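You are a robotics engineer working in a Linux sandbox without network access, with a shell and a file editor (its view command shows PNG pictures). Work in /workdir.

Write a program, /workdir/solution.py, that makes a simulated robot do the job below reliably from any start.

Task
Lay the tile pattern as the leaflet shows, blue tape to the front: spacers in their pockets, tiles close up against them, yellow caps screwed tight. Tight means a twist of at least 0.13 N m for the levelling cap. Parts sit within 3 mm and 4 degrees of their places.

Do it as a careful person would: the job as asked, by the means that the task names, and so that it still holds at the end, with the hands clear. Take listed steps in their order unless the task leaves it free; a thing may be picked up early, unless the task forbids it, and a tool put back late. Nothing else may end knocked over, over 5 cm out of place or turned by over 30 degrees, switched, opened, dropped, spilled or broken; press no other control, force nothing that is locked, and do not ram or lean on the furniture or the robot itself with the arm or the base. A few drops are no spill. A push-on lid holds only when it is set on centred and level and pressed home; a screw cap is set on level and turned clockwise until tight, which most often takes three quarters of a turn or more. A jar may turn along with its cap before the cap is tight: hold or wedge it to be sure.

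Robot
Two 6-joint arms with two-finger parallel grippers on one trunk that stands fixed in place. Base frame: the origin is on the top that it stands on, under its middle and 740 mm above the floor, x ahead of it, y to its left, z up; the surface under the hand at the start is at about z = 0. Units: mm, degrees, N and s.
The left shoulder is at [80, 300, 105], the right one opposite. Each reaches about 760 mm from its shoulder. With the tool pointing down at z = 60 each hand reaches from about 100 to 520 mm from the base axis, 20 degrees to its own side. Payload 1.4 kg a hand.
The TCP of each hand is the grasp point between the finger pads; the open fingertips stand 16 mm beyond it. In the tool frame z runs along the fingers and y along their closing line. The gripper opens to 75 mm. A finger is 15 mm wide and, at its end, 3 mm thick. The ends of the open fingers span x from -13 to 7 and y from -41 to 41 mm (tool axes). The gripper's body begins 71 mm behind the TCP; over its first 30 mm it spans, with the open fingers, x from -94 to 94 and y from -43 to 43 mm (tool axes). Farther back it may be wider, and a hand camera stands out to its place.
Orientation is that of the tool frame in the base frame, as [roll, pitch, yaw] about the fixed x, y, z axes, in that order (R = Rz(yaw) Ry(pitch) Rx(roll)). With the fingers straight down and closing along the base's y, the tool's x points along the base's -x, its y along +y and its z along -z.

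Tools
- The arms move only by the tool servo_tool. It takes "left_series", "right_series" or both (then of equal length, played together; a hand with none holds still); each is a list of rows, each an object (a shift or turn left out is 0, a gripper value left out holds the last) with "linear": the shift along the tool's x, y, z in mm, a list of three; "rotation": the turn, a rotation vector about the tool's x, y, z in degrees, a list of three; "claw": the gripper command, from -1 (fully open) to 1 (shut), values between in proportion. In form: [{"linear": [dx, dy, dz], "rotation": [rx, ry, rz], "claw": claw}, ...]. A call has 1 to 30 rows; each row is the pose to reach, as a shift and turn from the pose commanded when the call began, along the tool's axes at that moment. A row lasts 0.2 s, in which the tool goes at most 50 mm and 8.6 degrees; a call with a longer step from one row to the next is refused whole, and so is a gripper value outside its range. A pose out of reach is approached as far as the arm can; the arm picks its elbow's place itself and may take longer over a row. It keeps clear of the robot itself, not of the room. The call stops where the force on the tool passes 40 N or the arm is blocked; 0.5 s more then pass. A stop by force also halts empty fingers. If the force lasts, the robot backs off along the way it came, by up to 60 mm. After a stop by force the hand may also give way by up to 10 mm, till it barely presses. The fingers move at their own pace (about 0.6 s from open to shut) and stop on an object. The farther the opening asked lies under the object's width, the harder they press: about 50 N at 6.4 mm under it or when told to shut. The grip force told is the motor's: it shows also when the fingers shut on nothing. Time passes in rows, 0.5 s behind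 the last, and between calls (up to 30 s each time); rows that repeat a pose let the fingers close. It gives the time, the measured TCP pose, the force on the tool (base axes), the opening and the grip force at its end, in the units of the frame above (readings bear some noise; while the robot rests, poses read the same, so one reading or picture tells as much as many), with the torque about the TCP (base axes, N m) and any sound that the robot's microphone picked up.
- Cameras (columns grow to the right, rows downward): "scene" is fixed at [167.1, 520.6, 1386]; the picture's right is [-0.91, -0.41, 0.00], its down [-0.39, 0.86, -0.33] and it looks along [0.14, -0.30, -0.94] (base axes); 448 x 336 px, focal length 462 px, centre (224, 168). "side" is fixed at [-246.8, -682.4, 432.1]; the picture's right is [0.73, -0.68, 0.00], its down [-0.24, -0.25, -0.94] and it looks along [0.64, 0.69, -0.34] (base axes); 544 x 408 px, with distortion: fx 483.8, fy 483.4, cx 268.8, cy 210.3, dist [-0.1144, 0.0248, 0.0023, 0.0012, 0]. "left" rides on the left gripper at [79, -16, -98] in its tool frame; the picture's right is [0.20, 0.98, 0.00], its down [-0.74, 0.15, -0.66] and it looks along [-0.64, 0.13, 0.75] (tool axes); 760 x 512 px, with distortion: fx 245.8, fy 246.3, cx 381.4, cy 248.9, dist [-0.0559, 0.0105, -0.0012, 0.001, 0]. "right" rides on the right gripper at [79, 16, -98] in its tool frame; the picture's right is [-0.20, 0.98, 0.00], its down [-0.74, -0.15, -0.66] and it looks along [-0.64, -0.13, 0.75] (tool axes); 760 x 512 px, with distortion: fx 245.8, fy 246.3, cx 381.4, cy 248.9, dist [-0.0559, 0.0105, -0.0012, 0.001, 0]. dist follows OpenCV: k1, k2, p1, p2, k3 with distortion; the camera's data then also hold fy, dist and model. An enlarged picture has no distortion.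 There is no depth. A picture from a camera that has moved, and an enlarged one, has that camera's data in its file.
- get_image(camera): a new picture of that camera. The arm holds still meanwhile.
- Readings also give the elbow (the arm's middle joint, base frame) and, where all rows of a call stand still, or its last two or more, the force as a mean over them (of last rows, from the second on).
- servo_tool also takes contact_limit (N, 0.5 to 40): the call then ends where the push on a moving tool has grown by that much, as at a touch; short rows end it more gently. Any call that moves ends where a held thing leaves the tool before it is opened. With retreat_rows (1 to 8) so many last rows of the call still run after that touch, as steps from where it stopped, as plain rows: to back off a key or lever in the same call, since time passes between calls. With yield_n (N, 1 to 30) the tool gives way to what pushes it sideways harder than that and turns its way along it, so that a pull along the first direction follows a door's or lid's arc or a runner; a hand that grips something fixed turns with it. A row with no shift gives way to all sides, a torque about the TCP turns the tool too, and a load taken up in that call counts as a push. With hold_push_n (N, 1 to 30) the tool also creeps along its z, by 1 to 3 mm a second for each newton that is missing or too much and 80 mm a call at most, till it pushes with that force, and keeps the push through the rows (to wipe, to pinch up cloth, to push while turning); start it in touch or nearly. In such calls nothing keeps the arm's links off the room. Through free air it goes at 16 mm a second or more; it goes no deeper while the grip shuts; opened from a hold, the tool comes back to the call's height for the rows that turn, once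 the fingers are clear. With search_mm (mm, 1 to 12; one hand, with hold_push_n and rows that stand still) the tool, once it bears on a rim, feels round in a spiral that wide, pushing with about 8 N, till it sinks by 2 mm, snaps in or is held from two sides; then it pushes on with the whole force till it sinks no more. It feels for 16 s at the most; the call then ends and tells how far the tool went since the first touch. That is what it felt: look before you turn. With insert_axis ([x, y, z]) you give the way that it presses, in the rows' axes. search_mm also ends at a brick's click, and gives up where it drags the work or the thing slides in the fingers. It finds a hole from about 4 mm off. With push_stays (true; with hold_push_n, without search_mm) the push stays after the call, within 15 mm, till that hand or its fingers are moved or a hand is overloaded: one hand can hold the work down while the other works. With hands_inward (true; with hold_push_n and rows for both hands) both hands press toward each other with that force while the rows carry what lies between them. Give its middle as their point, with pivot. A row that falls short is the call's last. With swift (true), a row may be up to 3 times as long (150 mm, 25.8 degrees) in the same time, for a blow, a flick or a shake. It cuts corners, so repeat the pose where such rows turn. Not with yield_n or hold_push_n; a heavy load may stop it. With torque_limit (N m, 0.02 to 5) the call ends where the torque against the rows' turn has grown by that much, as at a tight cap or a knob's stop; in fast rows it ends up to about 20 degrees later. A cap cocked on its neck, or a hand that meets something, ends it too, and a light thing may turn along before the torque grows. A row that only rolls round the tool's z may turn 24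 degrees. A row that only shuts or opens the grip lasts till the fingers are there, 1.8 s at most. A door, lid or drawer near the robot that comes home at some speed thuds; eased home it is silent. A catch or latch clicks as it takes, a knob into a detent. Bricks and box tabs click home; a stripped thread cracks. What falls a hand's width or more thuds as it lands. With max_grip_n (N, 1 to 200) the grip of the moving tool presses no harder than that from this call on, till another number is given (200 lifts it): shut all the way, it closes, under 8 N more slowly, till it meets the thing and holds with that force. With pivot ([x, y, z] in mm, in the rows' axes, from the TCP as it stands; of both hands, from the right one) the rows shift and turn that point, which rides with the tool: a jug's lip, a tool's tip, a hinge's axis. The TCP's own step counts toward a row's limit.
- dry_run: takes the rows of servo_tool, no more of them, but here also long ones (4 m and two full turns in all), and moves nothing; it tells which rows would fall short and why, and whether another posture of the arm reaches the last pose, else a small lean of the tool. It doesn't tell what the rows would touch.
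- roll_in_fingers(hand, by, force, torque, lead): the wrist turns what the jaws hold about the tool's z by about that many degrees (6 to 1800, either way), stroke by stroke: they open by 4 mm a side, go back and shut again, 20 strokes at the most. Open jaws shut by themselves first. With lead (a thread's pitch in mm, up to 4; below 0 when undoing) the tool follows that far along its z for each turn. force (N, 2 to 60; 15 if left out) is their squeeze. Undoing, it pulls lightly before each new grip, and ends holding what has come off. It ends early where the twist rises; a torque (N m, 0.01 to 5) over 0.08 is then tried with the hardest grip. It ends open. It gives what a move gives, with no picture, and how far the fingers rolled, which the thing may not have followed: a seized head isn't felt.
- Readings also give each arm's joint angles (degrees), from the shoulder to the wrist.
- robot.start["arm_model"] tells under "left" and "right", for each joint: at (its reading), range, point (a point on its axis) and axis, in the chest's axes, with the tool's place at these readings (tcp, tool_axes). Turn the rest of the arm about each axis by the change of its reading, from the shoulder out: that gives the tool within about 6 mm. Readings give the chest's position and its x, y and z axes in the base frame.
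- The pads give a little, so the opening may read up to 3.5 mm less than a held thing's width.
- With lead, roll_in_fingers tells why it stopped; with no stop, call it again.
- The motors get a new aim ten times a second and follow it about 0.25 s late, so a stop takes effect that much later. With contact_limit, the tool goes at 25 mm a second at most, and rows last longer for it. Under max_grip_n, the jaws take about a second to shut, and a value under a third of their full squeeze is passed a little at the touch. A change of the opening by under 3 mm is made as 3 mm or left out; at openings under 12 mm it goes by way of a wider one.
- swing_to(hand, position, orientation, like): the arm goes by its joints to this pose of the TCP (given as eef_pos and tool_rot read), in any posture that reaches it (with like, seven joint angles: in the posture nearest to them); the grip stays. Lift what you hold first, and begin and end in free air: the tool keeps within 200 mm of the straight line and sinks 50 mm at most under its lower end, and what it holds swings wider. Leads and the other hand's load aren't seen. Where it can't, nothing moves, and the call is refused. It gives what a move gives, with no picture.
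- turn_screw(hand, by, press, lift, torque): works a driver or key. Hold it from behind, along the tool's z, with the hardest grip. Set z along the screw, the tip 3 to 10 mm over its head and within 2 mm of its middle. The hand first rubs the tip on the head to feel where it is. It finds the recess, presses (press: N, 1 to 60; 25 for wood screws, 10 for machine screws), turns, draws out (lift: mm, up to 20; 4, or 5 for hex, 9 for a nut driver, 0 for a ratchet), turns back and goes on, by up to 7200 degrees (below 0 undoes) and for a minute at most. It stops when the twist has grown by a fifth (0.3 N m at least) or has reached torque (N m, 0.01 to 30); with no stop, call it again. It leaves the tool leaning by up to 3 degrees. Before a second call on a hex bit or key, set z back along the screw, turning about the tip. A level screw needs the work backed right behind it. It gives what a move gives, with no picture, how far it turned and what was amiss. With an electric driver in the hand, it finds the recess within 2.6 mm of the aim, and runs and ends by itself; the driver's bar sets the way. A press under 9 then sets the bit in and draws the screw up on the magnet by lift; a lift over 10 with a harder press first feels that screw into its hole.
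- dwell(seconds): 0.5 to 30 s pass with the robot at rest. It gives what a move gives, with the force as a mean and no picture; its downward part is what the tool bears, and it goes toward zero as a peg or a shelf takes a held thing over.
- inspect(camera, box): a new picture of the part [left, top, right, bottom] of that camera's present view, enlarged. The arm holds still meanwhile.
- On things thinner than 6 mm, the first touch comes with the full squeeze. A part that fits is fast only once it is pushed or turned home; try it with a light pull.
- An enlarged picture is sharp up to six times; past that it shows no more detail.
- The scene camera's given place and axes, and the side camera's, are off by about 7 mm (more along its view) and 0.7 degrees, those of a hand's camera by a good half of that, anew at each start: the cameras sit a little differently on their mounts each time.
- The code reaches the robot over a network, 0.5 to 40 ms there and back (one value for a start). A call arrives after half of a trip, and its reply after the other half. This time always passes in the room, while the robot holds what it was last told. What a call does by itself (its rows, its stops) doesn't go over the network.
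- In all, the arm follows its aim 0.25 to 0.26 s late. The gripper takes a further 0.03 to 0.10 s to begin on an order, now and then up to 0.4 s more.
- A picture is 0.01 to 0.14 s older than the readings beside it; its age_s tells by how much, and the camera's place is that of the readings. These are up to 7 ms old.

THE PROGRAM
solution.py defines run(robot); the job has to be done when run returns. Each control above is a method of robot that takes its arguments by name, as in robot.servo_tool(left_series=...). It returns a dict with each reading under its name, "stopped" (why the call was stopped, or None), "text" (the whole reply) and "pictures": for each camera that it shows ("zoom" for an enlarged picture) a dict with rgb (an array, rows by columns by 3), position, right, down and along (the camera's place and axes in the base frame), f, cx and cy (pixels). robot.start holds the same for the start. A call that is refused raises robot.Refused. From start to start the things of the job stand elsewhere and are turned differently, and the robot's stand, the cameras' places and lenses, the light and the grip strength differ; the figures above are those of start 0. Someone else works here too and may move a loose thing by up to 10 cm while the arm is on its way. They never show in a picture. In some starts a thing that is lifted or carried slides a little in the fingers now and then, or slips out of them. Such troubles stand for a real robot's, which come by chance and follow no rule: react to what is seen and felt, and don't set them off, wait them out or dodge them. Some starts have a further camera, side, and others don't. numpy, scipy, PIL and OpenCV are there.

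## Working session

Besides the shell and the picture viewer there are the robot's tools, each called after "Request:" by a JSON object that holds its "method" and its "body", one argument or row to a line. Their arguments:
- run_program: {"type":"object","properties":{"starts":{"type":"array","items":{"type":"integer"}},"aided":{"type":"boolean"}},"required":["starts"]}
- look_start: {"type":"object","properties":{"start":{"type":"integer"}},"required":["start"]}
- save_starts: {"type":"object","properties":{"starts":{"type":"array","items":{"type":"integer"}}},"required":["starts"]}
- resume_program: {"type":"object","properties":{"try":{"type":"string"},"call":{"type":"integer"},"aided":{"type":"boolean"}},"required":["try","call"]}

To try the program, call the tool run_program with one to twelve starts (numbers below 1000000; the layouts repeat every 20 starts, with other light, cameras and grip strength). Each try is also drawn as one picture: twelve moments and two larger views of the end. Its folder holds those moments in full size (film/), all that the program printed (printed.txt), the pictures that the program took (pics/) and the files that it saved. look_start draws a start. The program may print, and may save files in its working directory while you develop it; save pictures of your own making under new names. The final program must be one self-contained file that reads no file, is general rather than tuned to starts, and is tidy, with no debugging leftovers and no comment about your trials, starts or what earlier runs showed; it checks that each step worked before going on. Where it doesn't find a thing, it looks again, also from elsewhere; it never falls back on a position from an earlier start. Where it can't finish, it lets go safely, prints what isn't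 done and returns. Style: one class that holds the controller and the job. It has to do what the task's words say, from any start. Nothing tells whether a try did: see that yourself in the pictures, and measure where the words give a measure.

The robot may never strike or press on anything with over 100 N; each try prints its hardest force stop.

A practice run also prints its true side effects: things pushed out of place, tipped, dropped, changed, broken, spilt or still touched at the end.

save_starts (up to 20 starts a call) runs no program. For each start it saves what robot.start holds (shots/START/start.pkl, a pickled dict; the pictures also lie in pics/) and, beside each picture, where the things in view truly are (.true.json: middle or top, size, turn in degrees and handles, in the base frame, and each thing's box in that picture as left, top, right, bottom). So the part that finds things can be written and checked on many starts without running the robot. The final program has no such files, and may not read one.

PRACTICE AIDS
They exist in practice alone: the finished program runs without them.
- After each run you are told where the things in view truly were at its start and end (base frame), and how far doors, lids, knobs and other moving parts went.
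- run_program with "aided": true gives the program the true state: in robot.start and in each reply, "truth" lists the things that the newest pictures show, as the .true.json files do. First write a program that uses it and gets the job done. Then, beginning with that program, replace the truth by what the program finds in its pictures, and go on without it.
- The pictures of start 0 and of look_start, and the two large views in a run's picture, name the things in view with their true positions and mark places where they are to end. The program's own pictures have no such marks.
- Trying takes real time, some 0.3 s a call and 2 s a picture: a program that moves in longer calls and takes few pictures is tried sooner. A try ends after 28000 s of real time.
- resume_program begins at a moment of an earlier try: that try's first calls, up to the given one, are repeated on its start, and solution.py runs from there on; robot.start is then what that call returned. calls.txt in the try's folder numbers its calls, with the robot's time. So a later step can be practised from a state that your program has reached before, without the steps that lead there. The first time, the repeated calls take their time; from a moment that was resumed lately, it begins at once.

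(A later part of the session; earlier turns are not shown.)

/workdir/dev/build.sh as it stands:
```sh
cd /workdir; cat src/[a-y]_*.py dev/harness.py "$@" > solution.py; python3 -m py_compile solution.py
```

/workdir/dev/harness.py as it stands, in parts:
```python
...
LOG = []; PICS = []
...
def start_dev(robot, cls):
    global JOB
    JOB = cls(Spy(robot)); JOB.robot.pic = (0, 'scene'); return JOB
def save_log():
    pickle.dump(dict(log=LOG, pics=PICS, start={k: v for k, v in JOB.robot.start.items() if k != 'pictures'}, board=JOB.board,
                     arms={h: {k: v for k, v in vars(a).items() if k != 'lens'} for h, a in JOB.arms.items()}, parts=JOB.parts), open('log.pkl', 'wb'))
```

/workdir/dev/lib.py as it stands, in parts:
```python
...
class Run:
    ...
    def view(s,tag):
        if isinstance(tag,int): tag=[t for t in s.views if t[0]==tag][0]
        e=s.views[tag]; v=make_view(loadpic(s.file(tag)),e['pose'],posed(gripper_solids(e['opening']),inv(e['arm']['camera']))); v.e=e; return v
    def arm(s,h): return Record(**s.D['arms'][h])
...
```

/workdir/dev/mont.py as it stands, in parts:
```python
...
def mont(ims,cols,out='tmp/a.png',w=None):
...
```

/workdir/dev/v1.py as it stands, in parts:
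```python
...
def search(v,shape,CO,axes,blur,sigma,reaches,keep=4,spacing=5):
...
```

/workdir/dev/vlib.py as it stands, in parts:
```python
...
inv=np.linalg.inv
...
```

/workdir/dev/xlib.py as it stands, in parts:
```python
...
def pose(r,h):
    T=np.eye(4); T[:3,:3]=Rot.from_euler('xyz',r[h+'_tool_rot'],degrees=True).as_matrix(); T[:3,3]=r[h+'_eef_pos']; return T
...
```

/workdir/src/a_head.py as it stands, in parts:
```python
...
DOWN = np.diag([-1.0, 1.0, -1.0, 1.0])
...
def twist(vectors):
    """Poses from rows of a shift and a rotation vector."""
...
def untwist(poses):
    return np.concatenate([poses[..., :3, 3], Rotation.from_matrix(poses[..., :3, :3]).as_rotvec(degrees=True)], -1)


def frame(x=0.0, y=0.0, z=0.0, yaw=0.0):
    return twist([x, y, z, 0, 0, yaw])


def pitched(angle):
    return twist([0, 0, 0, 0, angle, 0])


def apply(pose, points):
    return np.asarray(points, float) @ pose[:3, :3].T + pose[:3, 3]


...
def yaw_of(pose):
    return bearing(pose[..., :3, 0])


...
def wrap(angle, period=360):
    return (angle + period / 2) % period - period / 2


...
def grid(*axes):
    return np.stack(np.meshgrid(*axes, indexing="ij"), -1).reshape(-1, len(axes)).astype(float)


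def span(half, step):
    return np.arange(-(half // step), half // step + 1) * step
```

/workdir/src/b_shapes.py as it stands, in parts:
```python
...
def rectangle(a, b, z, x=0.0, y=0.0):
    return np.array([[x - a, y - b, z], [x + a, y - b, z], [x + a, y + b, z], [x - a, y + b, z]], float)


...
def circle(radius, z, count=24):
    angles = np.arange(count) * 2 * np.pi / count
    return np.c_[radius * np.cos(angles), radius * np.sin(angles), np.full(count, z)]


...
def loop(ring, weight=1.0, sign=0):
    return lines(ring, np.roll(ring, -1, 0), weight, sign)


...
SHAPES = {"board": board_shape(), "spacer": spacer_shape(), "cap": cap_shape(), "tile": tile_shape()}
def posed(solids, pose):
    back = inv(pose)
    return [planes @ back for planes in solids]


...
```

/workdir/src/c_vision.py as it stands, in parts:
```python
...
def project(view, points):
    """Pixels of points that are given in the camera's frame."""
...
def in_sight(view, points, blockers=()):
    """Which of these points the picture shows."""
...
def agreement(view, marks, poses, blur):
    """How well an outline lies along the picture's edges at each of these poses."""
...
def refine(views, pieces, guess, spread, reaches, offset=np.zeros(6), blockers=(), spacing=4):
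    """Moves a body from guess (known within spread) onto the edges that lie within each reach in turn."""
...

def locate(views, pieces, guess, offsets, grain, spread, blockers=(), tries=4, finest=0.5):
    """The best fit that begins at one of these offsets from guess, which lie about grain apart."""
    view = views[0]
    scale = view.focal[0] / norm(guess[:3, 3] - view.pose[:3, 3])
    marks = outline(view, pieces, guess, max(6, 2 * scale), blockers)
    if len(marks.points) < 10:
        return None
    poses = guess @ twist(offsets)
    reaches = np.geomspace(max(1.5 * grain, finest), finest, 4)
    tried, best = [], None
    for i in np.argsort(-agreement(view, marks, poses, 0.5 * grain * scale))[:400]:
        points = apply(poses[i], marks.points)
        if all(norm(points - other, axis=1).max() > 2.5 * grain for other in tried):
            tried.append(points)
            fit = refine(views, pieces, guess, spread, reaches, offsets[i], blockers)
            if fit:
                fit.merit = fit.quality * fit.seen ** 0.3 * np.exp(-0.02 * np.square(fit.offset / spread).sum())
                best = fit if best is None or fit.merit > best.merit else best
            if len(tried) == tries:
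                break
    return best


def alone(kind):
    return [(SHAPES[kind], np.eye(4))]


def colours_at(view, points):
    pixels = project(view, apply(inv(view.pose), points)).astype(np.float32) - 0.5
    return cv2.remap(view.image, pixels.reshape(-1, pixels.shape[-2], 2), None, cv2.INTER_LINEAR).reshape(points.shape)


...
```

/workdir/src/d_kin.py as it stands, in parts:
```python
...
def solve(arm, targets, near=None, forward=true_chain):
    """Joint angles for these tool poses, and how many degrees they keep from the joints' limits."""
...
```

View /workdir/tmp/a.png

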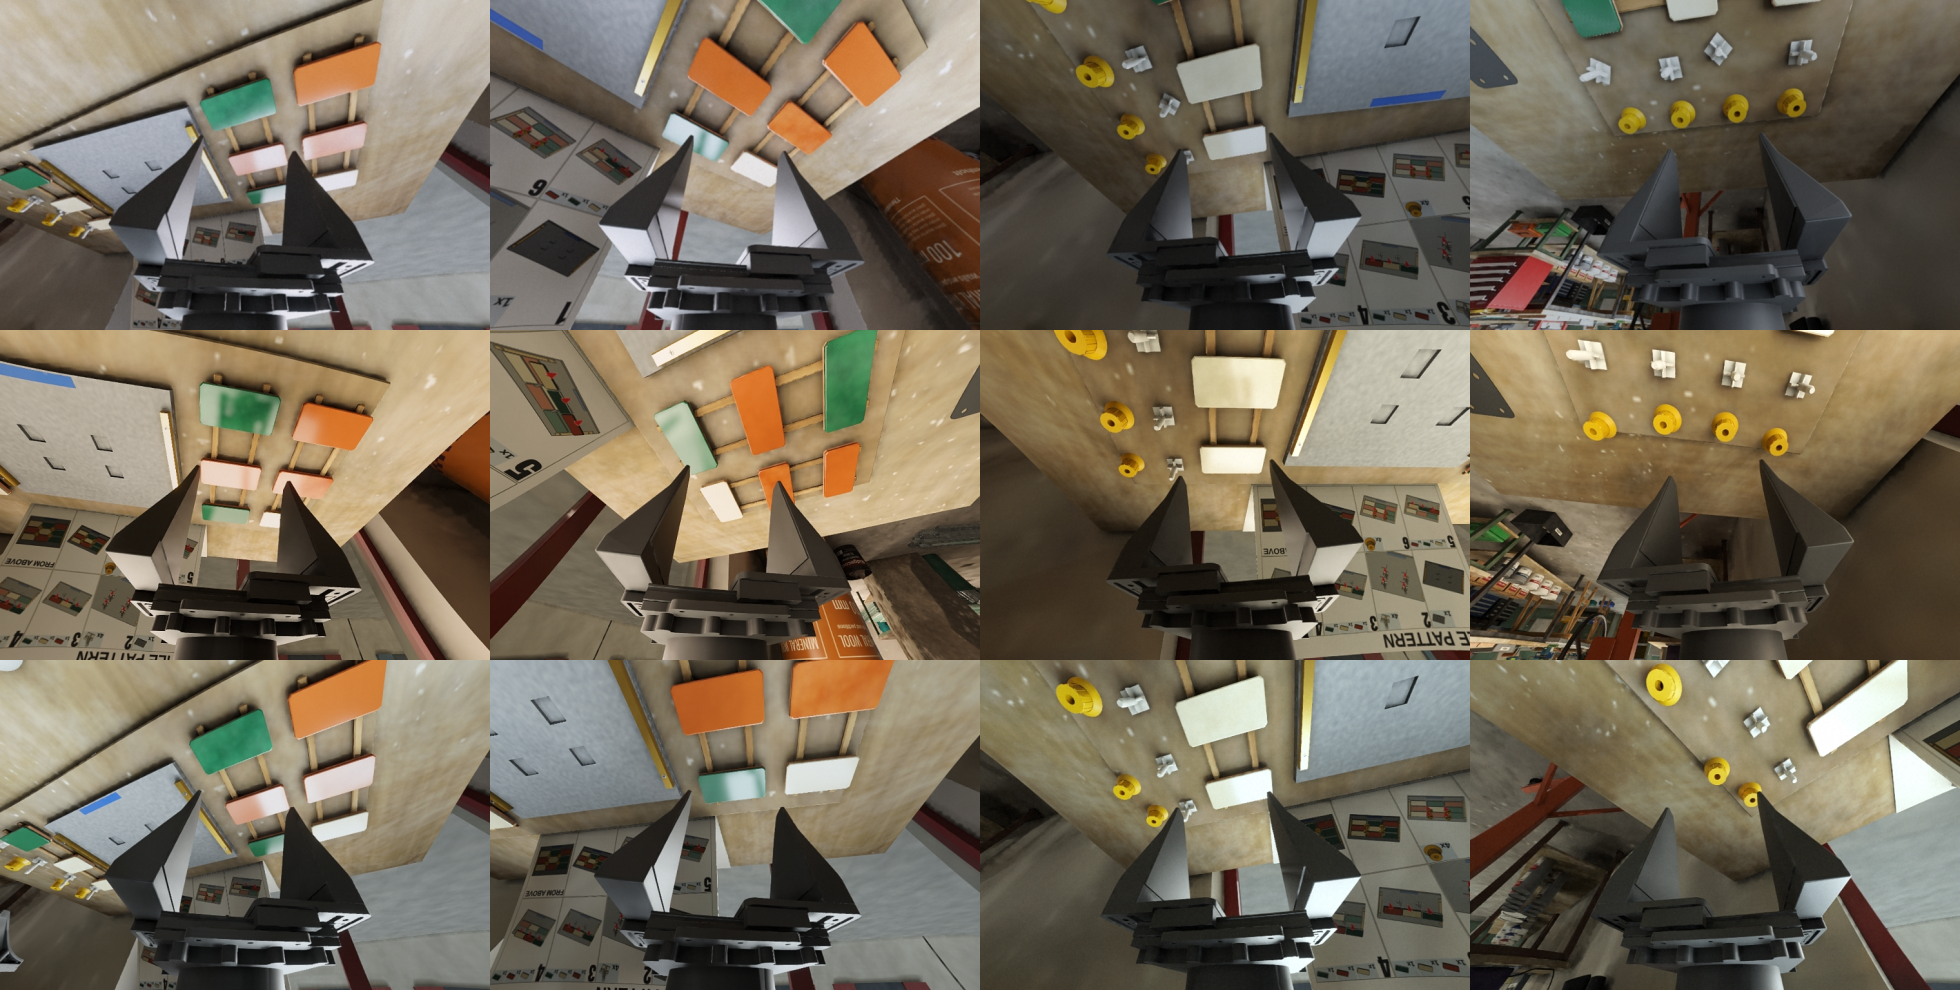

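```bash
cd /workdir; cat > dev/e6.py <<'EOF'
def run(robot):
    j=start_dev(robot,Dev); a=j.arms['right']
    try:
        def rows(poses): return [{"linear": s[:3].tolist(), "rotation": s[3:].tolist()} for s in untwist(inv(a.command) @ np.array(poses))]
        k=0
        for z in (45,110):
          for ln in (0,15):
            for hd in (0,30,60,90,110,-30,-60,-90):
                P=[frame(a.foot[0]+r,a.foot[1],z,hd)@pitched(-ln)@DOWN for r in [260]+list(range(210,70,-5))]
                r=robot.dry_run(right_series=rows(P))
                if k==0: print(r['text'][:1500]); print({a:b for a,b in r.items() if 'short' in a})
                k+=1
                LOG.append(dict(kind='dry',z=z,ln=ln,hd=hd,P=P,r={a:b for a,b in r.items() if a!='pictures'}))
    finally: save_log()
EOF
sh dev/build.sh dev/e6.py
```

```text
(no output)
```

Request:
{"method": "run_program", "body": {
  "starts": [5]
}}

```text
start 5: the program ran to its end; ended at 0 s after 32 calls; force stops 0; side effects: none; picture: runs/011_start5/film.png
truly, at the start (base frame, mm): backer board middle [370.0, 40.0, 23.0], turned -90.0 degrees; glazed tile middle [370.0, 425.0, 23.0], turned -90.0 degrees; glazed tile middle [265.0, 295.0, 23.0], turned -90.0 degrees; glazed tile middle [370.0, -215.0, 23.0], turned -90.0 degrees; glazed tile middle [475.0, 295.0, 23.0], turned -90.0 degrees; glazed tile middle [475.0, -215.0, 23.0], turned -90.0 degrees; glazed tile middle [265.0, 425.0, 23.0], turned -90.0 degrees; glazed tile middle [265.0, -215.0, 23.0], turned -90.0 degrees; glazed tile middle [370.0, 295.0, 23.0], turned -90.0 degrees; glazed tile middle [475.0, 425.0, 23.0], turned -90.0 degrees; levelling spacer middle [250.0, -310.0, 32.0], turned -90.0 degrees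; levelling spacer middle [330.0, -310.0, 32.0], turned -90.0 degrees; levelling spacer middle [410.0, -310.0, 32.0], turned -90.0 degrees; levelling spacer middle [490.0, -310.0, 32.0], turned -90.0 degrees; levelling cap middle [235.0, -391.0, 24.0], turned -148.0 degrees; levelling cap middle [330.0, -372.0, 24.0], turned -90.0 degrees
truly, at the end (base frame, mm): backer board middle [370.0, 40.0, 23.0], turned -90.0 degrees; glazed tile middle [370.0, 425.0, 23.0], turned -90.0 degrees; glazed tile middle [265.0, 295.0, 23.0], turned -90.0 degrees; glazed tile middle [370.0, -215.0, 23.0], turned -90.0 degrees; glazed tile middle [475.0, 295.0, 23.0], turned -90.0 degrees; glazed tile middle [475.0, -215.0, 23.0], turned -90.0 degrees; glazed tile middle [265.0, 425.0, 23.0], turned -90.0 degrees; glazed tile middle [265.0, -215.0, 23.0], turned -90.0 degrees; glazed tile middle [370.0, 295.0, 23.0], turned -90.0 degrees; glazed tile middle [475.0, 425.0, 23.0], turned -90.0 degrees; levelling spacer middle [250.0, -310.0, 32.0], turned -90.0 degrees; levelling spacer middle [330.0, -310.0, 32.0], turned -90.0 degrees; levelling spacer middle [410.0, -310.0, 32.0], turned -90.0 degrees; levelling spacer middle [490.0, -310.0, 32.0], turned -90.0 degrees; levelling cap middle [235.0, -391.0, 24.0], turned -148.0 degrees; levelling cap middle [330.0, -372.0, 24.0], turned -90.0 degrees
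right hand would fall short: row 14, 15, 16, 17, 18, 19, 20, 21, 22, 23, 24, 25, 26, 27, 28, 29 (row 14: the arm would meet the robot's body; short by 5.0 mm and 0.0 degrees; no clear posture reaches the last pose from here; it does with the tool turned by [-30.0, 0.0, 0.0] degrees about the base axes)
{'right hand would fall short': "row 14, 15, 16, 17, 18, 19, 20, 21, 22, 23, 24, 25, 26, 27, 28, 29 (row 14: the arm would meet the robot's body; short by 5.0 mm and 0.0 degrees; no clear posture reaches the last pose from here; it does with the tool turned by [-30.0, 0.0, 0.0] degrees about the base axes)"}
```

```bash
cd /workdir; cat > dev/t.py <<'EOF'
from lib import *
import re
R=Run('011_start5'); a=R.arm('right')
print(a.foot,a.points,a.axes,a.limits)
for e in R.log:
    if e['kind']=='dry':
        t=e['r'].get('right hand would fall short','')
        m=re.search(r'\(row (\d+): ([^;]*);',t)
        if not m: print(e['z'],e['ln'],e['hd'],'ok',t[:80]); continue
        i=int(m.group(1))-2; P=e['P'][max(i,0)]; q,room=solve(a,P[None],None,chain)
        cam=(P@a.camera)[:3,3]-a.foot
        print(e['z'],e['ln'],e['hd'],'last ok r=%.0f'%(P[0,3]-a.foot[0]),m.group(2)[:30],q[0].round(0),room.round(0),'cam r %.0f'%norm(cam[:2]),cam.round(0))
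EOF
python3 dev/t.py
```

```text
[  60.  -300.1   64.2] [[  60.  -300.1   64.2]
 [  80.  -300.   105.1]
 [ 198.6 -299.3  341. ]
 [ 450.2 -297.9  357.6]
 [ 487.3 -297.7  282.4]
 [ 446.7 -297.9  248.4]] [[ 0.    0.    1.  ]
 [-0.01  1.    0.  ]
 [-0.01  1.    0.  ]
 [-0.01  1.    0.  ]
 [-1.   -0.01  0.03]
 [-0.03  0.   -1.  ]] [[-148.  173.]
 [ -88.  118.]
 [   2.  175.]
 [ -88.   88.]
 [   2.  178.]
 [-118.  118.]]
45 0 0 last ok r=155 the arm would meet the robot's [  0. -13. 135.  59.  90.   0.] [29.] cam r 78 [76. 16. 78.]
45 0 30 last ok r=150 the arm would meet the robot's [  7. -16. 137.  59.  90. -23.] [29.] cam r 78 [ 74. -26.  78.]
45 0 60 last ok r=120 the arm would meet the robot's [ 15. -27. 143.  64.  90. -45.] [24.] cam r 90 [ 67. -61.  78.]
45 0 90 last ok r=130 the arm would meet the robot's [ 19. -30. 145.  65.  90. -71.] [23.] cam r 139 [114. -79.  78.]
45 0 110 last ok r=140 the arm would meet the robot's [ 18. -31. 145.  66.  90. -92.] [22.] cam r 172 [152. -79.  78.]
45 0 -30 last ok r=85 the arm would meet the robot's [-10. -33. 146.  67.  90.  20.] [21.] cam r 58 [24. 53. 78.]
45 0 -60 last ok r=120 the arm would meet the robot's [-15. -27. 143.  63.  90.  45.] [25.] cam r 121 [94. 76. 78.]
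45 0 -90 last ok r=130 the arm would meet the robot's [-19. -29. 145.  65.  90.  71.] [23.] cam r 166 [146.  79.  78.]
45 15 0 last ok r=190 the arm would meet the robot's [  0. -21. 139.  47.  90.   0.] [36.] cam r 90 [89. 16. 55.]
45 15 30 last ok r=165 the arm would meet the robot's [ -0. -27. 142.  51.  83. -29.] [33.] cam r 79 [ 69. -37.  55.]
45 15 60 last ok r=135 the arm would meet the robot's [ -0. -33. 145.  61.  77. -59.] [27.] cam r 107 [ 71. -80.  55.]
45 15 90 last ok r=135 the arm would meet the robot's [ -0. -30. 144.  67.  75. -90.] [21.] cam r 157 [ 119. -101.   55.]
45 15 110 last ok r=140 the arm would meet the robot's [  -0.  -27.  142.   70.   76. -111.] [7.] cam r 189 [ 160. -101.   55.]
45 15 -30 last ok r=105 the arm would meet the robot's [  0. -44. 149.  62.  97.  29.] [26.] cam r 69 [25. 64. 55.]
45 15 -60 last ok r=130 the arm would meet the robot's [  0. -35. 146.  61. 103.  59.] [27.] cam r 133 [93. 96. 55.]
45 15 -90 last ok r=135 the arm would meet the robot's [  0. -30. 144.  67. 105.  90.] [21.] cam r 182 [151. 101.  55.]
110 0 0 last ok r=95 the arm would meet the robot's [  0. -30. 130.  80.  90.   0.] [8.] cam r 22 [ 16.  16. 143.]
110 0 30 last ok r=85 the arm would meet the robot's [ 10. -34. 132.  82.  90. -20.] [6.] cam r 27 [  9. -26. 143.]
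110 0 60 last ok r=105 the arm would meet the robot's [ 17. -32. 131.  81.  90. -43.] [7.] cam r 80 [ 52. -61. 143.]
110 0 90 last ok r=110 the arm would meet the robot's [ 22. -35. 132.  83.  90. -68.] [5.] cam r 123 [ 94. -79. 143.]
110 0 110 last ok r=115 the arm would meet the robot's [ 22. -38. 133.  85.  90. -88.] [3.] cam r 150 [127. -79. 143.]
110 0 -30 last ok r=85 the arm would meet the robot's [-10. -34. 132.  82.  90.  20.] [6.] cam r 58 [ 24.  53. 143.]
110 0 -60 last ok r=105 the arm would meet the robot's [-17. -32. 131.  81.  90.  43.] [7.] cam r 110 [ 79.  76. 143.]
110 0 -90 last ok r=110 the arm would meet the robot's [-22. -35. 132.  83.  90.  68.] [5.] cam r 148 [126.  79. 143.]
110 15 0 last ok r=125 the arm would meet the robot's [  0. -38. 133.  71.  90.   0.] [17.] cam r 28 [ 24.  16. 120.]
110 15 30 last ok r=85 the arm would meet the robot's [ -0. -47. 135.  79.  83. -29.] [9.] cam r 39 [-11. -37. 120.]
110 15 60 last ok r=110 the arm would meet the robot's [ -0. -40. 133.  79.  77. -59.] [9.] cam r 92 [ 46. -80. 120.]
110 15 90 last ok r=115 the arm would meet the robot's [ -0. -36. 131.  85.  75. -90.] [3.] cam r 142 [  99. -101.  120.]
110 15 110 last ok r=120 joint 4 at its end (1 is at th [  -0.  -33.  130.   88.   76. -111.] [-0.] cam r 173 [ 140. -101.  120.]
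110 15 -30 last ok r=85 the arm would meet the robot's [  0. -47. 135.  79.  97.  29.] [9.] cam r 64 [  5.  64. 120.]
110 15 -60 last ok r=105 the arm would meet the robot's [  0. -41. 133.  80. 103.  59.] [8.] cam r 117 [ 68.  96. 120.]
110 15 -90 last ok r=115 the arm would meet the robot's [  0. -36. 131.  85. 105.  90.] [3.] cam r 165 [131. 101. 120.]
```

```bash
cd /workdir; cat > dev/t.py <<'EOF'
from lib import *
for s in range(20):
    T=json.load(open(glob.glob(f'shots/{s}/pics/*scene.true.json')[0])); T=T if isinstance(T,list) else T.get('things') or T
    b=[t for t in T if 'board' in t['name']][0]
    out={}
    for t in T:
        k=t['name'].split()[-1]
        if k=='board': continue
        c=np.array(t['centre'][:2]); r=min(norm(c-[60,300]),norm(c-[60,-300])); out.setdefault(k,[]).append(r)
    print(s,b['centre'][:2],b['yaw'],{k:(len(v),int(min(v)),int(max(v))) for k,v in out.items()})
EOF
python3 dev/t.py
```

```text
0 [370.0, 40.0] -90.0 {'tile': (9, 205, 433), 'spacer': (4, 190, 430), 'cap': (2, 203, 282)}
1 [344.0, -53.0] 85.0 {'tile': (9, 205, 428), 'spacer': (4, 202, 443), 'cap': (2, 256, 320)}
2 [370.0, 40.0] -90.0 {'tile': (9, 205, 433), 'spacer': (4, 190, 430), 'cap': (2, 203, 279)}
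3 [357.0, 119.0] -89.0 {'tile': (9, 202, 446), 'spacer': (4, 192, 437), 'cap': (2, 169, 261)}
4 [320.0, 90.0] -90.0 {'tile': (9, 161, 404), 'spacer': (4, 160, 398), 'cap': (2, 141, 221)}
5 [370.0, 40.0] -90.0 {'tile': (9, 205, 433), 'spacer': (4, 190, 430), 'cap': (2, 197, 279)}
6 [370.0, 40.0] -90.0 {'tile': (9, 205, 433), 'spacer': (4, 190, 430), 'cap': (2, 203, 279)}
7 [370.0, 40.0] -90.0 {'tile': (9, 205, 433), 'spacer': (4, 190, 449), 'cap': (2, 203, 262)}
8 [320.0, 90.0] -90.0 {'tile': (9, 161, 404), 'spacer': (4, 145, 382), 'cap': (2, 141, 201)}
9 [320.0, -60.0] -90.0 {'tile': (9, 155, 379), 'spacer': (4, 178, 395), 'cap': (2, 221, 261)}
10 [370.0, -10.0] -90.0 {'tile': (9, 207, 421), 'spacer': (4, 186, 434), 'cap': (2, 225, 296)}
11 [296.0, 46.0] -6.0 {'tile': (9, 161, 404), 'spacer': (4, 145, 382), 'cap': (2, 141, 221)}
12 [298.0, 108.0] -3.0 {'tile': (9, 161, 404), 'spacer': (4, 140, 382), 'cap': (2, 141, 221)}
13 [289.0, -45.0] 10.0 {'tile': (9, 158, 372), 'spacer': (4, 152, 399), 'cap': (2, 178, 251)}
14 [370.0, 40.0] -90.0 {'tile': (9, 205, 433), 'spacer': (4, 190, 430), 'cap': (2, 222, 279)}
15 [370.0, 90.0] -90.0 {'tile': (9, 209, 450), 'spacer': (4, 211, 431), 'cap': (2, 191, 270)}
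16 [340.0, 33.0] 96.0 {'tile': (9, 205, 433), 'spacer': (4, 190, 450), 'cap': (2, 203, 279)}
17 [320.0, -60.0] -90.0 {'tile': (9, 155, 379), 'spacer': (4, 178, 395), 'cap': (2, 223, 279)}
18 [370.0, 40.0] -90.0 {'tile': (9, 205, 433), 'spacer': (4, 176, 430), 'cap': (2, 201, 279)}
19 [320.0, 40.0] -90.0 {'tile': (9, 155, 385), 'spacer': (4, 140, 380), 'cap': (2, 157, 215)}
```

```bash
cd /workdir; cat >> src/c_vision.py <<'EOF'

def polish(views, pieces, fit, guess, spread, blockers=()):
    """Tries the neighbouring fits too, since edges that run close together are easily taken for one another."""
    for change in np.r_[np.eye(6)[:5], -np.eye(6)[:5]] * np.minimum(1.5, 1.5 * np.array(spread)):
        other = refine(views, pieces, guess, spread, (0.9, 0.6, 0.4), fit.offset + change, blockers, 8)
        if other and merit(other, spread) > merit(fit, spread):
            fit = other
    return refine(views, pieces, guess, spread, (0.5, 0.4), fit.offset, blockers)


def glaze_hues(view, pose):
    """How much redder than green the face and the flanks of a tile look at their greenest and at their reddest."""
    points = apply(pose, np.r_[grid(span(42, 7), span(18, 6), [9.1]), grid(span(42, 3), [-25.1, 25.1], [6.6])])
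    points = points[in_sight(view, points, posed(SHAPES["tile"].solids, pose))]
    colours = colours_at(view, points) if len(points) > 20 else np.zeros((1, 3))
    return np.percentile((colours[:, 0] - colours[:, 1]) / (colours.sum(1) + 30), [20, 80])


def glaze_of(hues):
    return "green" if hues[0] < -0.035 else "red" if hues[1] > 0.09 else "cream"


def peaks(points, scores, apart, count):
    """The indices of the best points that lie apart from each other."""
    chosen, scores = [], scores.copy()
    while len(chosen) < count and len(scores) and scores.max() > 0:
        chosen.append(scores.argmax())
        scores[norm(points - points[chosen[-1]], axis=1) < apart] = 0
    return chosen


def likely_places(view, level):
    """Kinds and rough poses of what may be parts that stand at about this height."""
    xs = span(270, 3)
    points = grid(xs, xs, [level + 12]) + [*view.pose[:2, 3], 0]
    seen = in_sight(view, points) & (norm(points - view.pose[:3, 3], axis=1) < 340)
    plan = colours_at(view, points.reshape(len(xs), len(xs), 3)) * seen.reshape(len(xs), len(xs), 1)
    red, green, blue = plan.transpose(2, 0, 1)
    yellow = cv2.blur(((green - 2.2 * blue > 0.08 * red) & (green > 0.55 * red)).astype(np.float32), (7, 7))
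    white = cv2.blur(cv2.morphologyEx(blue, cv2.MORPH_TOPHAT, np.ones((15, 15))) / (blue + 20), (6, 6))
    places = [("cap", frame(*points[i, :2], level)) for i in peaks(points, yellow.ravel() * seen - 0.4, 30, 8)]
    places += [("spacer", frame(*points[i, :2], level)) for i in peaks(points, white.ravel() * seen - 0.12, 25, 12)]
    face = np.array(loop(rectangle(49.5, 24.5, 0)))
    shares = (np.arange(8)[:, None, None] + 0.5) / 8
    steps = face[:, 3:6] - face[:, :3]
    marks = Record(points=(face[:, :3] + shares * steps).reshape(-1, 3), ways=np.tile(steps / norm(steps, axis=1)[:, None], (8, 1)),
                   weights=np.ones(32))
    middles = points[seen & (np.indices(red.shape) % 2 == 0).all(0).ravel()]
    offsets = np.c_[np.repeat(middles + [0, 0, 1], 24, 0), np.zeros((24 * len(middles), 2)), np.tile(np.arange(0, 180, 7.5), len(middles))]
    scores = agreement(view, marks, twist(offsets), 3.5) if len(middles) else np.zeros(0)
    return places + [("tile", frame(z=-7) @ twist(offsets[i])) for i in peaks(offsets[:, :2], scores - 0.06, 35, 12)]


def parts_in(view, level):
    """The parts that a picture shows clearly, the clearest first."""
    found = []
    for kind, guess in likely_places(view, level):
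        turns = {"tile": span(6, 3), "spacer": span(44, 8), "cap": [0]}[kind]
        offsets = grid(span(12, 2), span(12, 2), span(8, 8), [0], [0], turns)
        fit = locate([view], alone(kind), guess, offsets, 2, [12, 12, 8, 1.5, 1.5, 0.01 if kind == "cap" else 45], tries=2, finest=1)
        if fit:
            shown = in_sight(view, apply(fit.pose, SHAPES[kind].edges[:, :3])).mean()
            found.append(Record(kind=kind, pose=fit.pose, quality=fit.quality, shown=shown, seen=fit.seen,
                                hues=glaze_hues(view, fit.pose) if kind == "tile" else None))
    return found

EOF
python3 - <<'EOF'
s=open('/workdir/src/c_vision.py').read()
s=s.replace('''def locate(views''','''def merit(fit, spread):
    return fit.quality * fit.seen ** 0.3 * np.exp(-0.02 * np.square(fit.offset / spread).sum())


def locate(views''')
s=s.replace("fit.merit = fit.quality * fit.seen ** 0.3 * np.exp(-0.02 * np.square(fit.offset / spread).sum())","fit.merit = merit(fit, spread)")
open('/workdir/src/c_vision.py','w').write(s)
EOF
cat > dev/sv.py <<'EOF'
from lib import *
def truths(R):
    tr=R.D['start']['truth']; b=[t for t in tr if 'board' in t['name']][0]; M=R.D['board']@inv(frame(*b['centre'][:2],24,b['yaw']))
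    return [(t['name'].split()[-1],M@frame(*t['centre'][:2],t['foot_top_z'][0],t['yaw'])) for t in tr if 'board' not in t['name']]
if __name__=='__main__':
  out=[]
  for s in map(int,sys.argv[1:]):
    R=Run(f'008_start{s}'); T=truths(R)
    for t,e in R.views.items():
        if e['note']!='survey': continue
        v=R.view(t); t0=time.time(); F=parts_in(v,R.D['board'][2,3]-12); dt=time.time()-t0
        for f in F:
            d=[(norm(f.pose[:2,3]-P[:2,3]),P) for k,P in T if k==f.kind]; d,P=min(d,key=lambda x:x[0])
            out.append(dict(s=s,t=t[0],kind=f.kind,d=d,dz=f.pose[2,3]-P[2,3],dyaw=wrap(yaw_of(f.pose)-yaw_of(P),180 if f.kind=='tile' else 90),q=f.quality,shown=f.shown,seen=f.seen,hues=f.hues,pose=f.pose,dist=norm(f.pose[:3,3]-v.pose[:3,3]),z=f.pose[2,3]-R.D['board'][2,3]+12))
        miss=[(k,P[:2,3].round(),int(norm(P[:3,3]-v.pose[:3,3]))) for k,P in T if norm(P[:3,3]-v.pose[:3,3])<330 and in_sight(v,apply(P,SHAPES[k].edges[:,:3])).mean()>.9 and not any(f.kind==k and norm(f.pose[:2,3]-P[:2,3])<14 for f in F)]
        print(s,t,len(F),'%.1fs'%dt,'missed',miss)
  pickle.dump(out,open('tmp/sv%s.pkl'%sys.argv[1],'wb'))
EOF
export OMP_NUM_THREADS=1; (python3 dev/sv.py 1 3 5 7 > tmp/o1 2>&1 &  python3 dev/sv.py 9 13 15 >tmp/o2 2>&1; wait); cat tmp/o1 tmp/o2
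```

```text
1 (21, 'left') 24 1.6s missed []
1 (23, 'left') 24 1.5s missed []
1 (25, 'left') 25 1.6s missed []
1 (27, 'left') 25 1.6s missed [('tile', array([364., 323.]), 296)]
1 (47, 'right') 28 1.7s missed [('spacer', array([ 237., -404.]), 260)]
1 (49, 'right') 30 1.7s missed [('spacer', array([ 393., -399.]), 258)]
1 (51, 'right') 30 1.6s missed [('spacer', array([ 491., -411.]), 253)]
1 (53, 'right') 27 1.6s missed [('spacer', array([ 237., -404.]), 232), ('spacer', array([ 331., -412.]), 267), ('spacer', array([ 393., -399.]), 303)]
3 (21, 'left') 24 1.5s missed []
3 (23, 'left') 25 1.4s missed []
3 (25, 'left') 24 1.5s missed []
3 (27, 'left') 24 1.5s missed []
3 (52, 'right') 28 1.4s missed [('spacer', array([ 245., -231.]), 237), ('spacer', array([ 335., -242.]), 268), ('spacer', array([ 405., -228.]), 304)]
3 (54, 'right') 30 1.6s missed [('spacer', array([ 405., -228.]), 241), ('spacer', array([ 498., -233.]), 292)]
3 (56, 'right') 29 1.6s missed [('spacer', array([ 335., -242.]), 226), ('spacer', array([ 405., -228.]), 246)]
3 (58, 'right') 28 1.7s missed [('spacer', array([ 245., -231.]), 238)]
5 (26, 'left') 24 1.5s missed [('tile', array([263., 294.]), 236)]
5 (28, 'left') 25 1.5s missed [('tile', array([368., 295.]), 235)]
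5 (30, 'left') 25 1.6s missed []
5 (32, 'left') 24 1.6s missed [('tile', array([367., 425.]), 276)]
5 (52, 'right') 30 1.6s missed [('tile', array([ 266., -216.]), 232), ('spacer', array([ 252., -311.]), 244), ('spacer', array([ 332., -310.]), 270)]
5 (54, 'right') 30 1.6s missed [('spacer', array([ 412., -310.]), 249), ('spacer', array([ 492., -309.]), 285)]
5 (56, 'right') 30 1.5s missed []
5 (58, 'right') 31 1.5s missed [('spacer', array([ 252., -311.]), 234), ('spacer', array([ 332., -310.]), 262)]
7 (26, 'left') 24 1.3s missed [('tile', array([266., 295.]), 235), ('tile', array([267., 425.]), 267)]
7 (28, 'left') 25 1.4s missed [('tile', array([372., 425.]), 260), ('tile', array([371., 295.]), 225)]
7 (30, 'left') 25 1.3s missed []
7 (32, 'left') 26 1.5s missed [('tile', array([372., 425.]), 273), ('tile', array([267., 425.]), 230)]
7 (52, 'right') 29 1.4s missed [('tile', array([ 265., -215.]), 231), ('spacer', array([ 250., -310.]), 243), ('spacer', array([ 330., -310.]), 268)]
7 (54, 'right') 30 1.5s missed [('tile', array([ 370., -215.]), 231), ('spacer', array([ 250., -310.]), 300), ('spacer', array([ 330., -310.]), 279), ('spacer', array([ 410., -310.]), 279), ('spacer', array([ 509., -316.]), 312)]
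7 (56, 'right') 29 1.5s missed []
7 (58, 'right') 28 1.5s missed [('spacer', array([ 250., -310.]), 231), ('spacer', array([ 330., -310.]), 259)]
9 (21, 'left') 24 1.6s missed []
9 (23, 'left') 30 1.7s missed []
9 (25, 'left') 29 1.7s missed []
9 (27, 'left') 27 1.6s missed []
9 (47, 'right') 27 1.5s missed [('spacer', array([ 196., -409.]), 238), ('spacer', array([ 276., -408.]), 262), ('spacer', array([ 356., -406.]), 305)]
9 (49, 'right') 29 1.7s missed [('spacer', array([ 276., -408.]), 251), ('spacer', array([ 356., -406.]), 260)]
9 (51, 'right') 27 1.7s missed [('spacer', array([ 356., -406.]), 238), ('spacer', array([ 436., -405.]), 270)]
9 (53, 'right') 27 1.6s missed [('spacer', array([ 196., -409.]), 229), ('spacer', array([ 276., -408.]), 252), ('spacer', array([ 356., -406.]), 296)]
13 (22, 'left') 24 1.4s missed []
13 (24, 'left') 25 1.5s missed []
13 (26, 'left') 24 1.5s missed [('tile', array([308., 381.]), 234)]
13 (46, 'right') 27 1.5s missed [('spacer', array([ 362., -353.]), 256), ('spacer', array([ 456., -354.]), 306)]
13 (48, 'right') 27 1.7s missed [('spacer', array([ 362., -353.]), 255), ('spacer', array([ 456., -354.]), 302)]
13 (50, 'right') 29 1.6s missed [('spacer', array([ 202., -356.]), 237), ('spacer', array([ 282., -354.]), 269), ('spacer', array([ 362., -353.]), 319)]
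15 (21, 'left') 24 1.5s missed [('tile', array([262., 351.]), 235)]
15 (23, 'left') 24 1.5s missed []
15 (25, 'left') 24 1.5s missed []
15 (27, 'left') 24 1.5s missed [('tile', array([363., 485.]), 271)]
15 (47, 'right') 29 1.4s missed [('spacer', array([ 281., -244.]), 242), ('spacer', array([ 345., -251.]), 267), ('spacer', array([ 425., -249.]), 312)]
15 (49, 'right') 30 1.6s missed [('spacer', array([ 425., -249.]), 243), ('spacer', array([ 505., -246.]), 286)]
15 (51, 'right') 29 1.6s missed [('spacer', array([ 425., -249.]), 246)]
15 (53, 'right') 29 1.5s missed [('spacer', array([ 281., -244.]), 244)]
```

```bash
cd /workdir; cat > dev/t.py <<'EOF'
from sv import *
ims=[]
for s,t in((5,26),(7,28),(7,54),(9,53)):
    R=Run(f'008_start{s}'); v=R.view(t); level=R.D['board'][2,3]-12
    L=likely_places(v,level); im=np.clip(v.image[:,:,::-1],0,255).astype(np.uint8).copy()
    for i,(k,P) in enumerate(L):
        pts=project(v,apply(inv(v.pose)@P,rectangle(50,25,8) if k=='tile' else rectangle(8,8,8))).astype(np.int32)
        cv2.polylines(im,[pts],True,{'tile':(255,0,255),'cap':(0,0,255),'spacer':(255,0,0)}[k],1)
    ims.append(im[:330])
mont(ims,2)
EOF
python3 dev/t.py
```

```text
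(no output)
```

View /workdir/tmp/a.png

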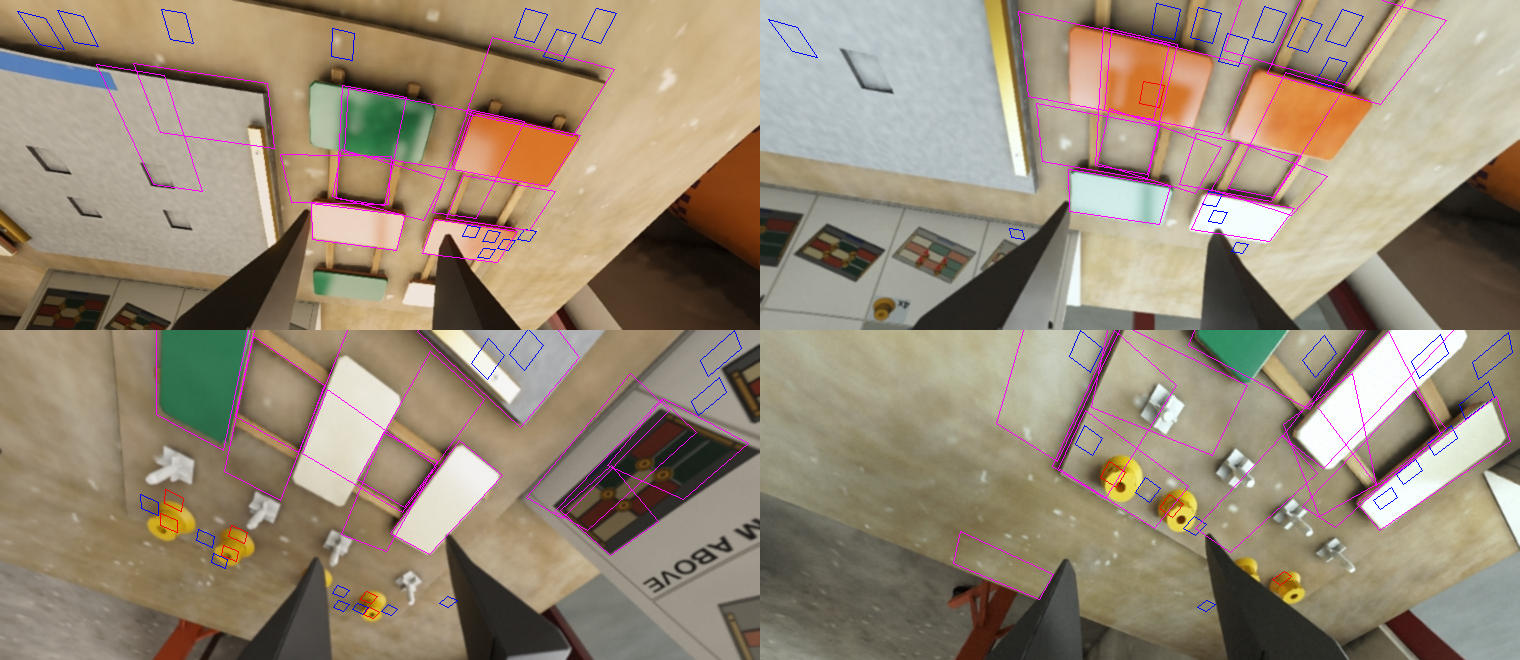

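```bash
cd /workdir; python3 - <<'EOF'
s=open('/workdir/src/c_vision.py').read()
a=s.index('def likely_places'); b=s.index('def parts_in')
s=s[:a]+'''def likely_places(view, level):
    """Kinds and rough poses of what may be parts that stand at about this height."""
    xs = span(270, 3)
    points = grid(xs, xs, [level + 12]) + [*view.pose[:2, 3], 0]
    seen = in_sight(view, points) & (norm(points - view.pose[:3, 3], axis=1) < 340)
    if seen.sum() < 100:
        return []
    plan = colours_at(view, points.reshape(len(xs), len(xs), 3))
    red, green, blue = plan.transpose(2, 0, 1)
    yellow = cv2.blur(((green - 2.2 * blue > 0.08 * red) & (green > 0.55 * red)).astype(np.float32), (11, 11)) - 0.3
    pale = cv2.blur(blue - 0.5 * red, (6, 6))
    around = np.sort([np.roll(pale, step, (0, 1)) for step in circle(10, 0, 8)[:, :2].round().astype(int)], axis=0)[-3]
    white = (pale - around) / (cv2.blur(green, (15, 15)) + 20) - 0.06
    places = [("cap", frame(*points[i, :2], level)) for i in peaks(points, yellow.ravel() * seen, 30, 8)]
    places += [("spacer", frame(*points[i, :2], level)) for i in peaks(points, white.ravel() * seen, 25, 10)]

    face = np.array(loop(rectangle(49.5, 24.5, 1)))
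    steps, shares = face[:, 3:6] - face[:, :3], (np.arange(8)[:, None, None] + 0.5) / 8
    marks = Record(points=(face[:, :3] + shares * steps).reshape(-1, 3), weights=np.ones(32),
                   ways=np.tile(steps / norm(steps, axis=1)[:, None], (8, 1)))
    middles = points[seen & (np.indices(red.shape) % 2 == 0).all(0).ravel()]
    poses = twist(np.c_[np.repeat(middles, 24, 0), np.tile(grid([0], [0], np.arange(0, 180, 7.5)), (len(middles), 1))])
    scores = agreement(view, marks, poses, 3.5)
    best = np.argsort(-scores)[:3000]
    inside = grid(span(40, 16), span(16, 16), [0]) @ poses[best, :3, :3].transpose(0, 2, 1) + poses[best, None, :3, 3]
    colours = colours_at(view, inside)
    hue, tint = (colours[..., [0, 2]] - colours[..., [1]]).transpose(2, 0, 1) / (colours.sum(2) + 30)
    glazed = ((hue < 0) | (hue > 0.12) | (tint > -0.06) | (colours[..., 1] > 215)).mean(1)
    chosen = best[peaks(poses[best, :2, 3], scores[best] * glazed ** 3 - 0.05, 30, 12)]
    return places + [("tile", frame(z=-7) @ pose) for pose in poses[chosen]]


'''+s[b:]
open('/workdir/src/c_vision.py','w').write(s)
EOF
export OMP_NUM_THREADS=1; (python3 dev/sv.py 1 3 5 7 > tmp/o1 2>&1 &  python3 dev/sv.py 9 13 15 >tmp/o2 2>&1; wait); cat tmp/o1 tmp/o2 | grep -v 'missed \[\]'
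cat > dev/sv2.py <<'EOF'
from lib import *
O=pickle.load(open('tmp/sv1.pkl','rb'))+pickle.load(open('tmp/sv9.pkl','rb'))
for k in('tile','spacer','cap'):
    good=[o for o in O if o['kind']==k and o['d']<12 and(k=='cap' or abs(o['dyaw'])<8)]; bad=[o for o in O if o['kind']==k and not(o['d']<12 and(k=='cap' or abs(o['dyaw'])<8))]
    pc=[0,5,25,50,75,95,100]
    print(k,len(good),len(bad))
    for n in('q','shown','seen','d','dz','dyaw'): print('  good',n,np.percentile([o[n] for o in good],pc))
    for o in sorted(bad,key=lambda o:-o['q'])[:(12 if k!='cap' else 0)]: print('  bad',o['s'],o['t'],'q%.2f sh%.2f n%d d%.0f z%.0f dyaw%.0f'%(o['q'],o['shown'],o['seen'],o['d'],o['z'],o['dyaw']),o['pose'][:2,3].round())
    if k=='cap': print(np.sort([o['q'] for o in bad]))
    if k=='tile':
        H=np.array([o['hues'] for o in good]); print(np.sort(H[:,0]).round(2)); print(np.sort(H[:,1]).round(2))
EOF
python3 dev/sv2.py
```

```text
1 (27, 'left') 22 1.3s missed [('tile', array([364., 323.]), 296)]
3 (21, 'left') 22 1.3s missed [('tile', array([250., 504.]), 283)]
3 (27, 'left') 22 1.3s missed [('tile', array([250., 504.]), 233)]
5 (26, 'left') 22 1.3s missed [('tile', array([367., 425.]), 310)]
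5 (54, 'right') 28 1.4s missed [('tile', array([ 371., -215.]), 220)]
7 (28, 'left') 23 1.3s missed [('tile', array([371., 295.]), 225)]
7 (58, 'right') 26 1.3s missed [('spacer', array([ 250., -310.]), 231)]
15 (23, 'left') 22 1.4s missed [('tile', array([363., 485.]), 268)]
tile 153 472
  good q [0.39 0.47 0.57 0.63 0.69 0.76 0.88]
  good shown [0.5  0.55 0.75 1.   1.   1.   1.  ]
  good seen [ 53.05 102.23 130.66 168.6  193.2  237.84 253.5 ]
  good d [ 0.39  0.83  2.13  3.01  4.46  8.32 11.69]
  good dz [-8.13 -2.39  1.06  2.42  4.16  6.75  8.23]
  good dyaw [-1.99 -1.48 -0.89 -0.49  0.13  0.76  1.65]
  bad 5 28 q0.76 sh0.50 n176 d17 z11 dyaw-1 [259. 278.]
  bad 15 27 q0.70 sh0.50 n153 d53 z10 dyaw-1 [313. 339.]
  bad 5 30 q0.64 sh1.00 n168 d13 z7 dyaw0 [258. 307.]
  bad 5 30 q0.63 sh0.50 n95 d25 z10 dyaw0 [260. 400.]
  bad 5 28 q0.63 sh0.75 n194 d133 z7 dyaw-1 [552. 189.]
  bad 15 25 q0.59 sh0.75 n243 d26 z8 dyaw-2 [472. 332.]
  bad 1 27 q0.57 sh0.50 n54 d43 z3 dyaw-88 [397. 351.]
  bad 1 25 q0.57 sh0.50 n95 d34 z4 dyaw89 [293. 323.]
  bad 5 30 q0.56 sh0.75 n232 d29 z9 dyaw-0 [365. 324.]
  bad 7 54 q0.56 sh0.59 n141 d124 z6 dyaw-90 [ 430. -100.]
  bad 9 53 q0.54 sh0.50 n215 d12 z4 dyaw1 [ 309. -301.]
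  bad 3 23 q0.53 sh0.75 n115 d14 z11 dyaw-0 [250. 490.]
[-0.3  -0.29 -0.29 -0.29 -0.29 -0.29 -0.29 -0.28 -0.28 -0.28 -0.28 -0.27 -0.27 -0.27 -0.26 -0.26 -0.26 -0.26 -0.25 -0.25 -0.25 -0.25 -0.24 -0.22 -0.21 -0.19 -0.16 -0.14 -0.13 -0.09 -0.08 -0.08 -0.06
 -0.05 -0.04 -0.04 -0.04 -0.04 -0.03 -0.01 -0.01 -0.01 -0.01 -0.01 -0.01 -0.01 -0.01 -0.01 -0.01 -0.01 -0.01 -0.01 -0.   -0.   -0.   -0.   -0.   -0.   -0.   -0.   -0.   -0.   -0.    0.    0.    0.
  0.    0.    0.    0.    0.    0.    0.    0.    0.    0.    0.    0.    0.    0.    0.    0.    0.    0.01  0.01  0.01  0.01  0.01  0.01  0.01  0.01  0.01  0.01  0.01  0.01  0.01  0.01  0.01  0.01
  0.01  0.01  0.01  0.01  0.01  0.02  0.02  0.02  0.02  0.02  0.04  0.04  0.04  0.06  0.07  0.07  0.07  0.08  0.08  0.09  0.09  0.09  0.11  0.11  0.12  0.13  0.13  0.13  0.15  0.15  0.15  0.15  0.15
  0.16  0.16  0.17  0.17  0.18  0.18  0.18  0.2   0.2   0.2   0.2   0.2   0.21  0.21  0.21  0.21  0.21  0.21  0.22  0.22  0.23]
[-0.22 -0.21 -0.2  -0.19 -0.17 -0.14 -0.14 -0.12 -0.1  -0.09 -0.09 -0.09 -0.07 -0.07 -0.06 -0.06 -0.04 -0.04 -0.04 -0.04 -0.03 -0.03 -0.03 -0.02 -0.02 -0.02 -0.02 -0.01 -0.01 -0.01 -0.    0.    0.
  0.    0.    0.    0.01  0.01  0.01  0.01  0.01  0.01  0.01  0.02  0.02  0.02  0.02  0.02  0.02  0.03  0.03  0.03  0.03  0.03  0.03  0.03  0.03  0.03  0.03  0.03  0.03  0.04  0.04  0.04  0.04  0.04
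  0.04  0.04  0.04  0.04  0.04  0.04  0.04  0.04  0.05  0.05  0.05  0.05  0.05  0.05  0.05  0.05  0.05  0.05  0.05  0.06  0.06  0.06  0.06  0.08  0.08  0.09  0.16  0.17  0.18  0.19  0.19  0.2   0.2
  0.21  0.21  0.21  0.21  0.22  0.22  0.22  0.22  0.22  0.22  0.23  0.23  0.23  0.23  0.23  0.23  0.23  0.23  0.23  0.23  0.23  0.24  0.24  0.24  0.24  0.24  0.24  0.24  0.24  0.24  0.24  0.24  0.24
  0.25  0.25  0.25  0.25  0.25  0.26  0.26  0.26  0.26  0.26  0.27  0.27  0.27  0.28  0.28  0.28  0.3   0.31  0.32  0.34  0.35]
spacer 81 458
  good q [0.48 0.55 0.6  0.65 0.69 0.74 0.81]
  good shown [0.23 0.37 1.   1.   1.   1.   1.  ]
  good seen [ 12.74  31.08  59.04  70.98  83.26  96.98 106.87]
  good d [ 0.46  2.06  3.31  5.06  6.73  9.31 11.78]
  good dz [0.14 1.51 2.43 2.97 4.01 5.53 6.83]
  good dyaw [-2.16 -1.24 -0.04  0.53  0.85  2.01  2.7 ]
  bad 9 49 q0.89 sh0.23 n6 d187 z3 dyaw1 [ 548. -256.]
  bad 15 23 q0.71 sh0.23 n10 d551 z4 dyaw-2 [598. 297.]
  bad 1 51 q0.67 sh1.00 n85 d13 z4 dyaw-1 [ 481. -418.]
  bad 3 58 q0.65 sh0.23 n16 d14 z4 dyaw12 [ 401. -215.]
  bad 1 53 q0.64 sh1.00 n65 d12 z1 dyaw-1 [ 383. -405.]
  bad 5 52 q0.61 sh0.38 n14 d207 z2 dyaw1 [ 407. -103.]
  bad 7 52 q0.59 sh0.29 n14 d16 z1 dyaw-10 [ 407. -295.]
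  bad 1 21 q0.50 sh0.38 n20 d494 z-2 dyaw41 [331.  91.]
  bad 7 32 q0.47 sh0.48 n28 d757 z0 dyaw-1 [370. 446.]
  bad 3 21 q0.47 sh0.23 n12 d610 z-2 dyaw9 [445. 380.]
  bad 7 52 q0.43 sh0.40 n21 d205 z3 dyaw3 [ 419. -105.]
  bad 9 51 q0.42 sh0.38 n53 d65 z1 dyaw1 [ 325. -349.]
cap 45 82
  good q [0.65 0.69 0.73 0.76 0.79 0.85 0.87]
  good shown [0.48 0.95 1.   1.   1.   1.   1.  ]
  good seen [39.71 43.03 49.69 58.45 67.49 85.13 96.18]
  good d [ 2.06  2.36  3.12  3.93  5.54 10.32 11.31]
  good dz [-1.36 -0.62  0.98  1.53  2.3   3.25  3.54]
  good dyaw [-44.84 -44.84  -1.78  -0.55  -0.43   4.24  41.8 ]
[0.1  0.1  0.11 0.11 0.13 0.13 0.14 0.15 0.15 0.16 0.16 0.17 0.17 0.17 0.17 0.17 0.18 0.18 0.19 0.19 0.2  0.21 0.21 0.22 0.23 0.23 0.23 0.24 0.3  0.63 0.65 0.65 0.66 0.66 0.67 0.68 0.68 0.69 0.69
 0.69 0.69 0.7  0.7  0.7  0.7  0.71 0.71 0.71 0.72 0.72 0.72 0.72 0.72 0.72 0.73 0.73 0.73 0.75 0.75 0.75 0.76 0.76 0.77 0.77 0.77 0.78 0.78 0.78 0.78 0.8  0.8  0.8  0.81 0.81 0.82 0.82 0.83 0.83
 0.85 0.85 0.88 0.88]
```

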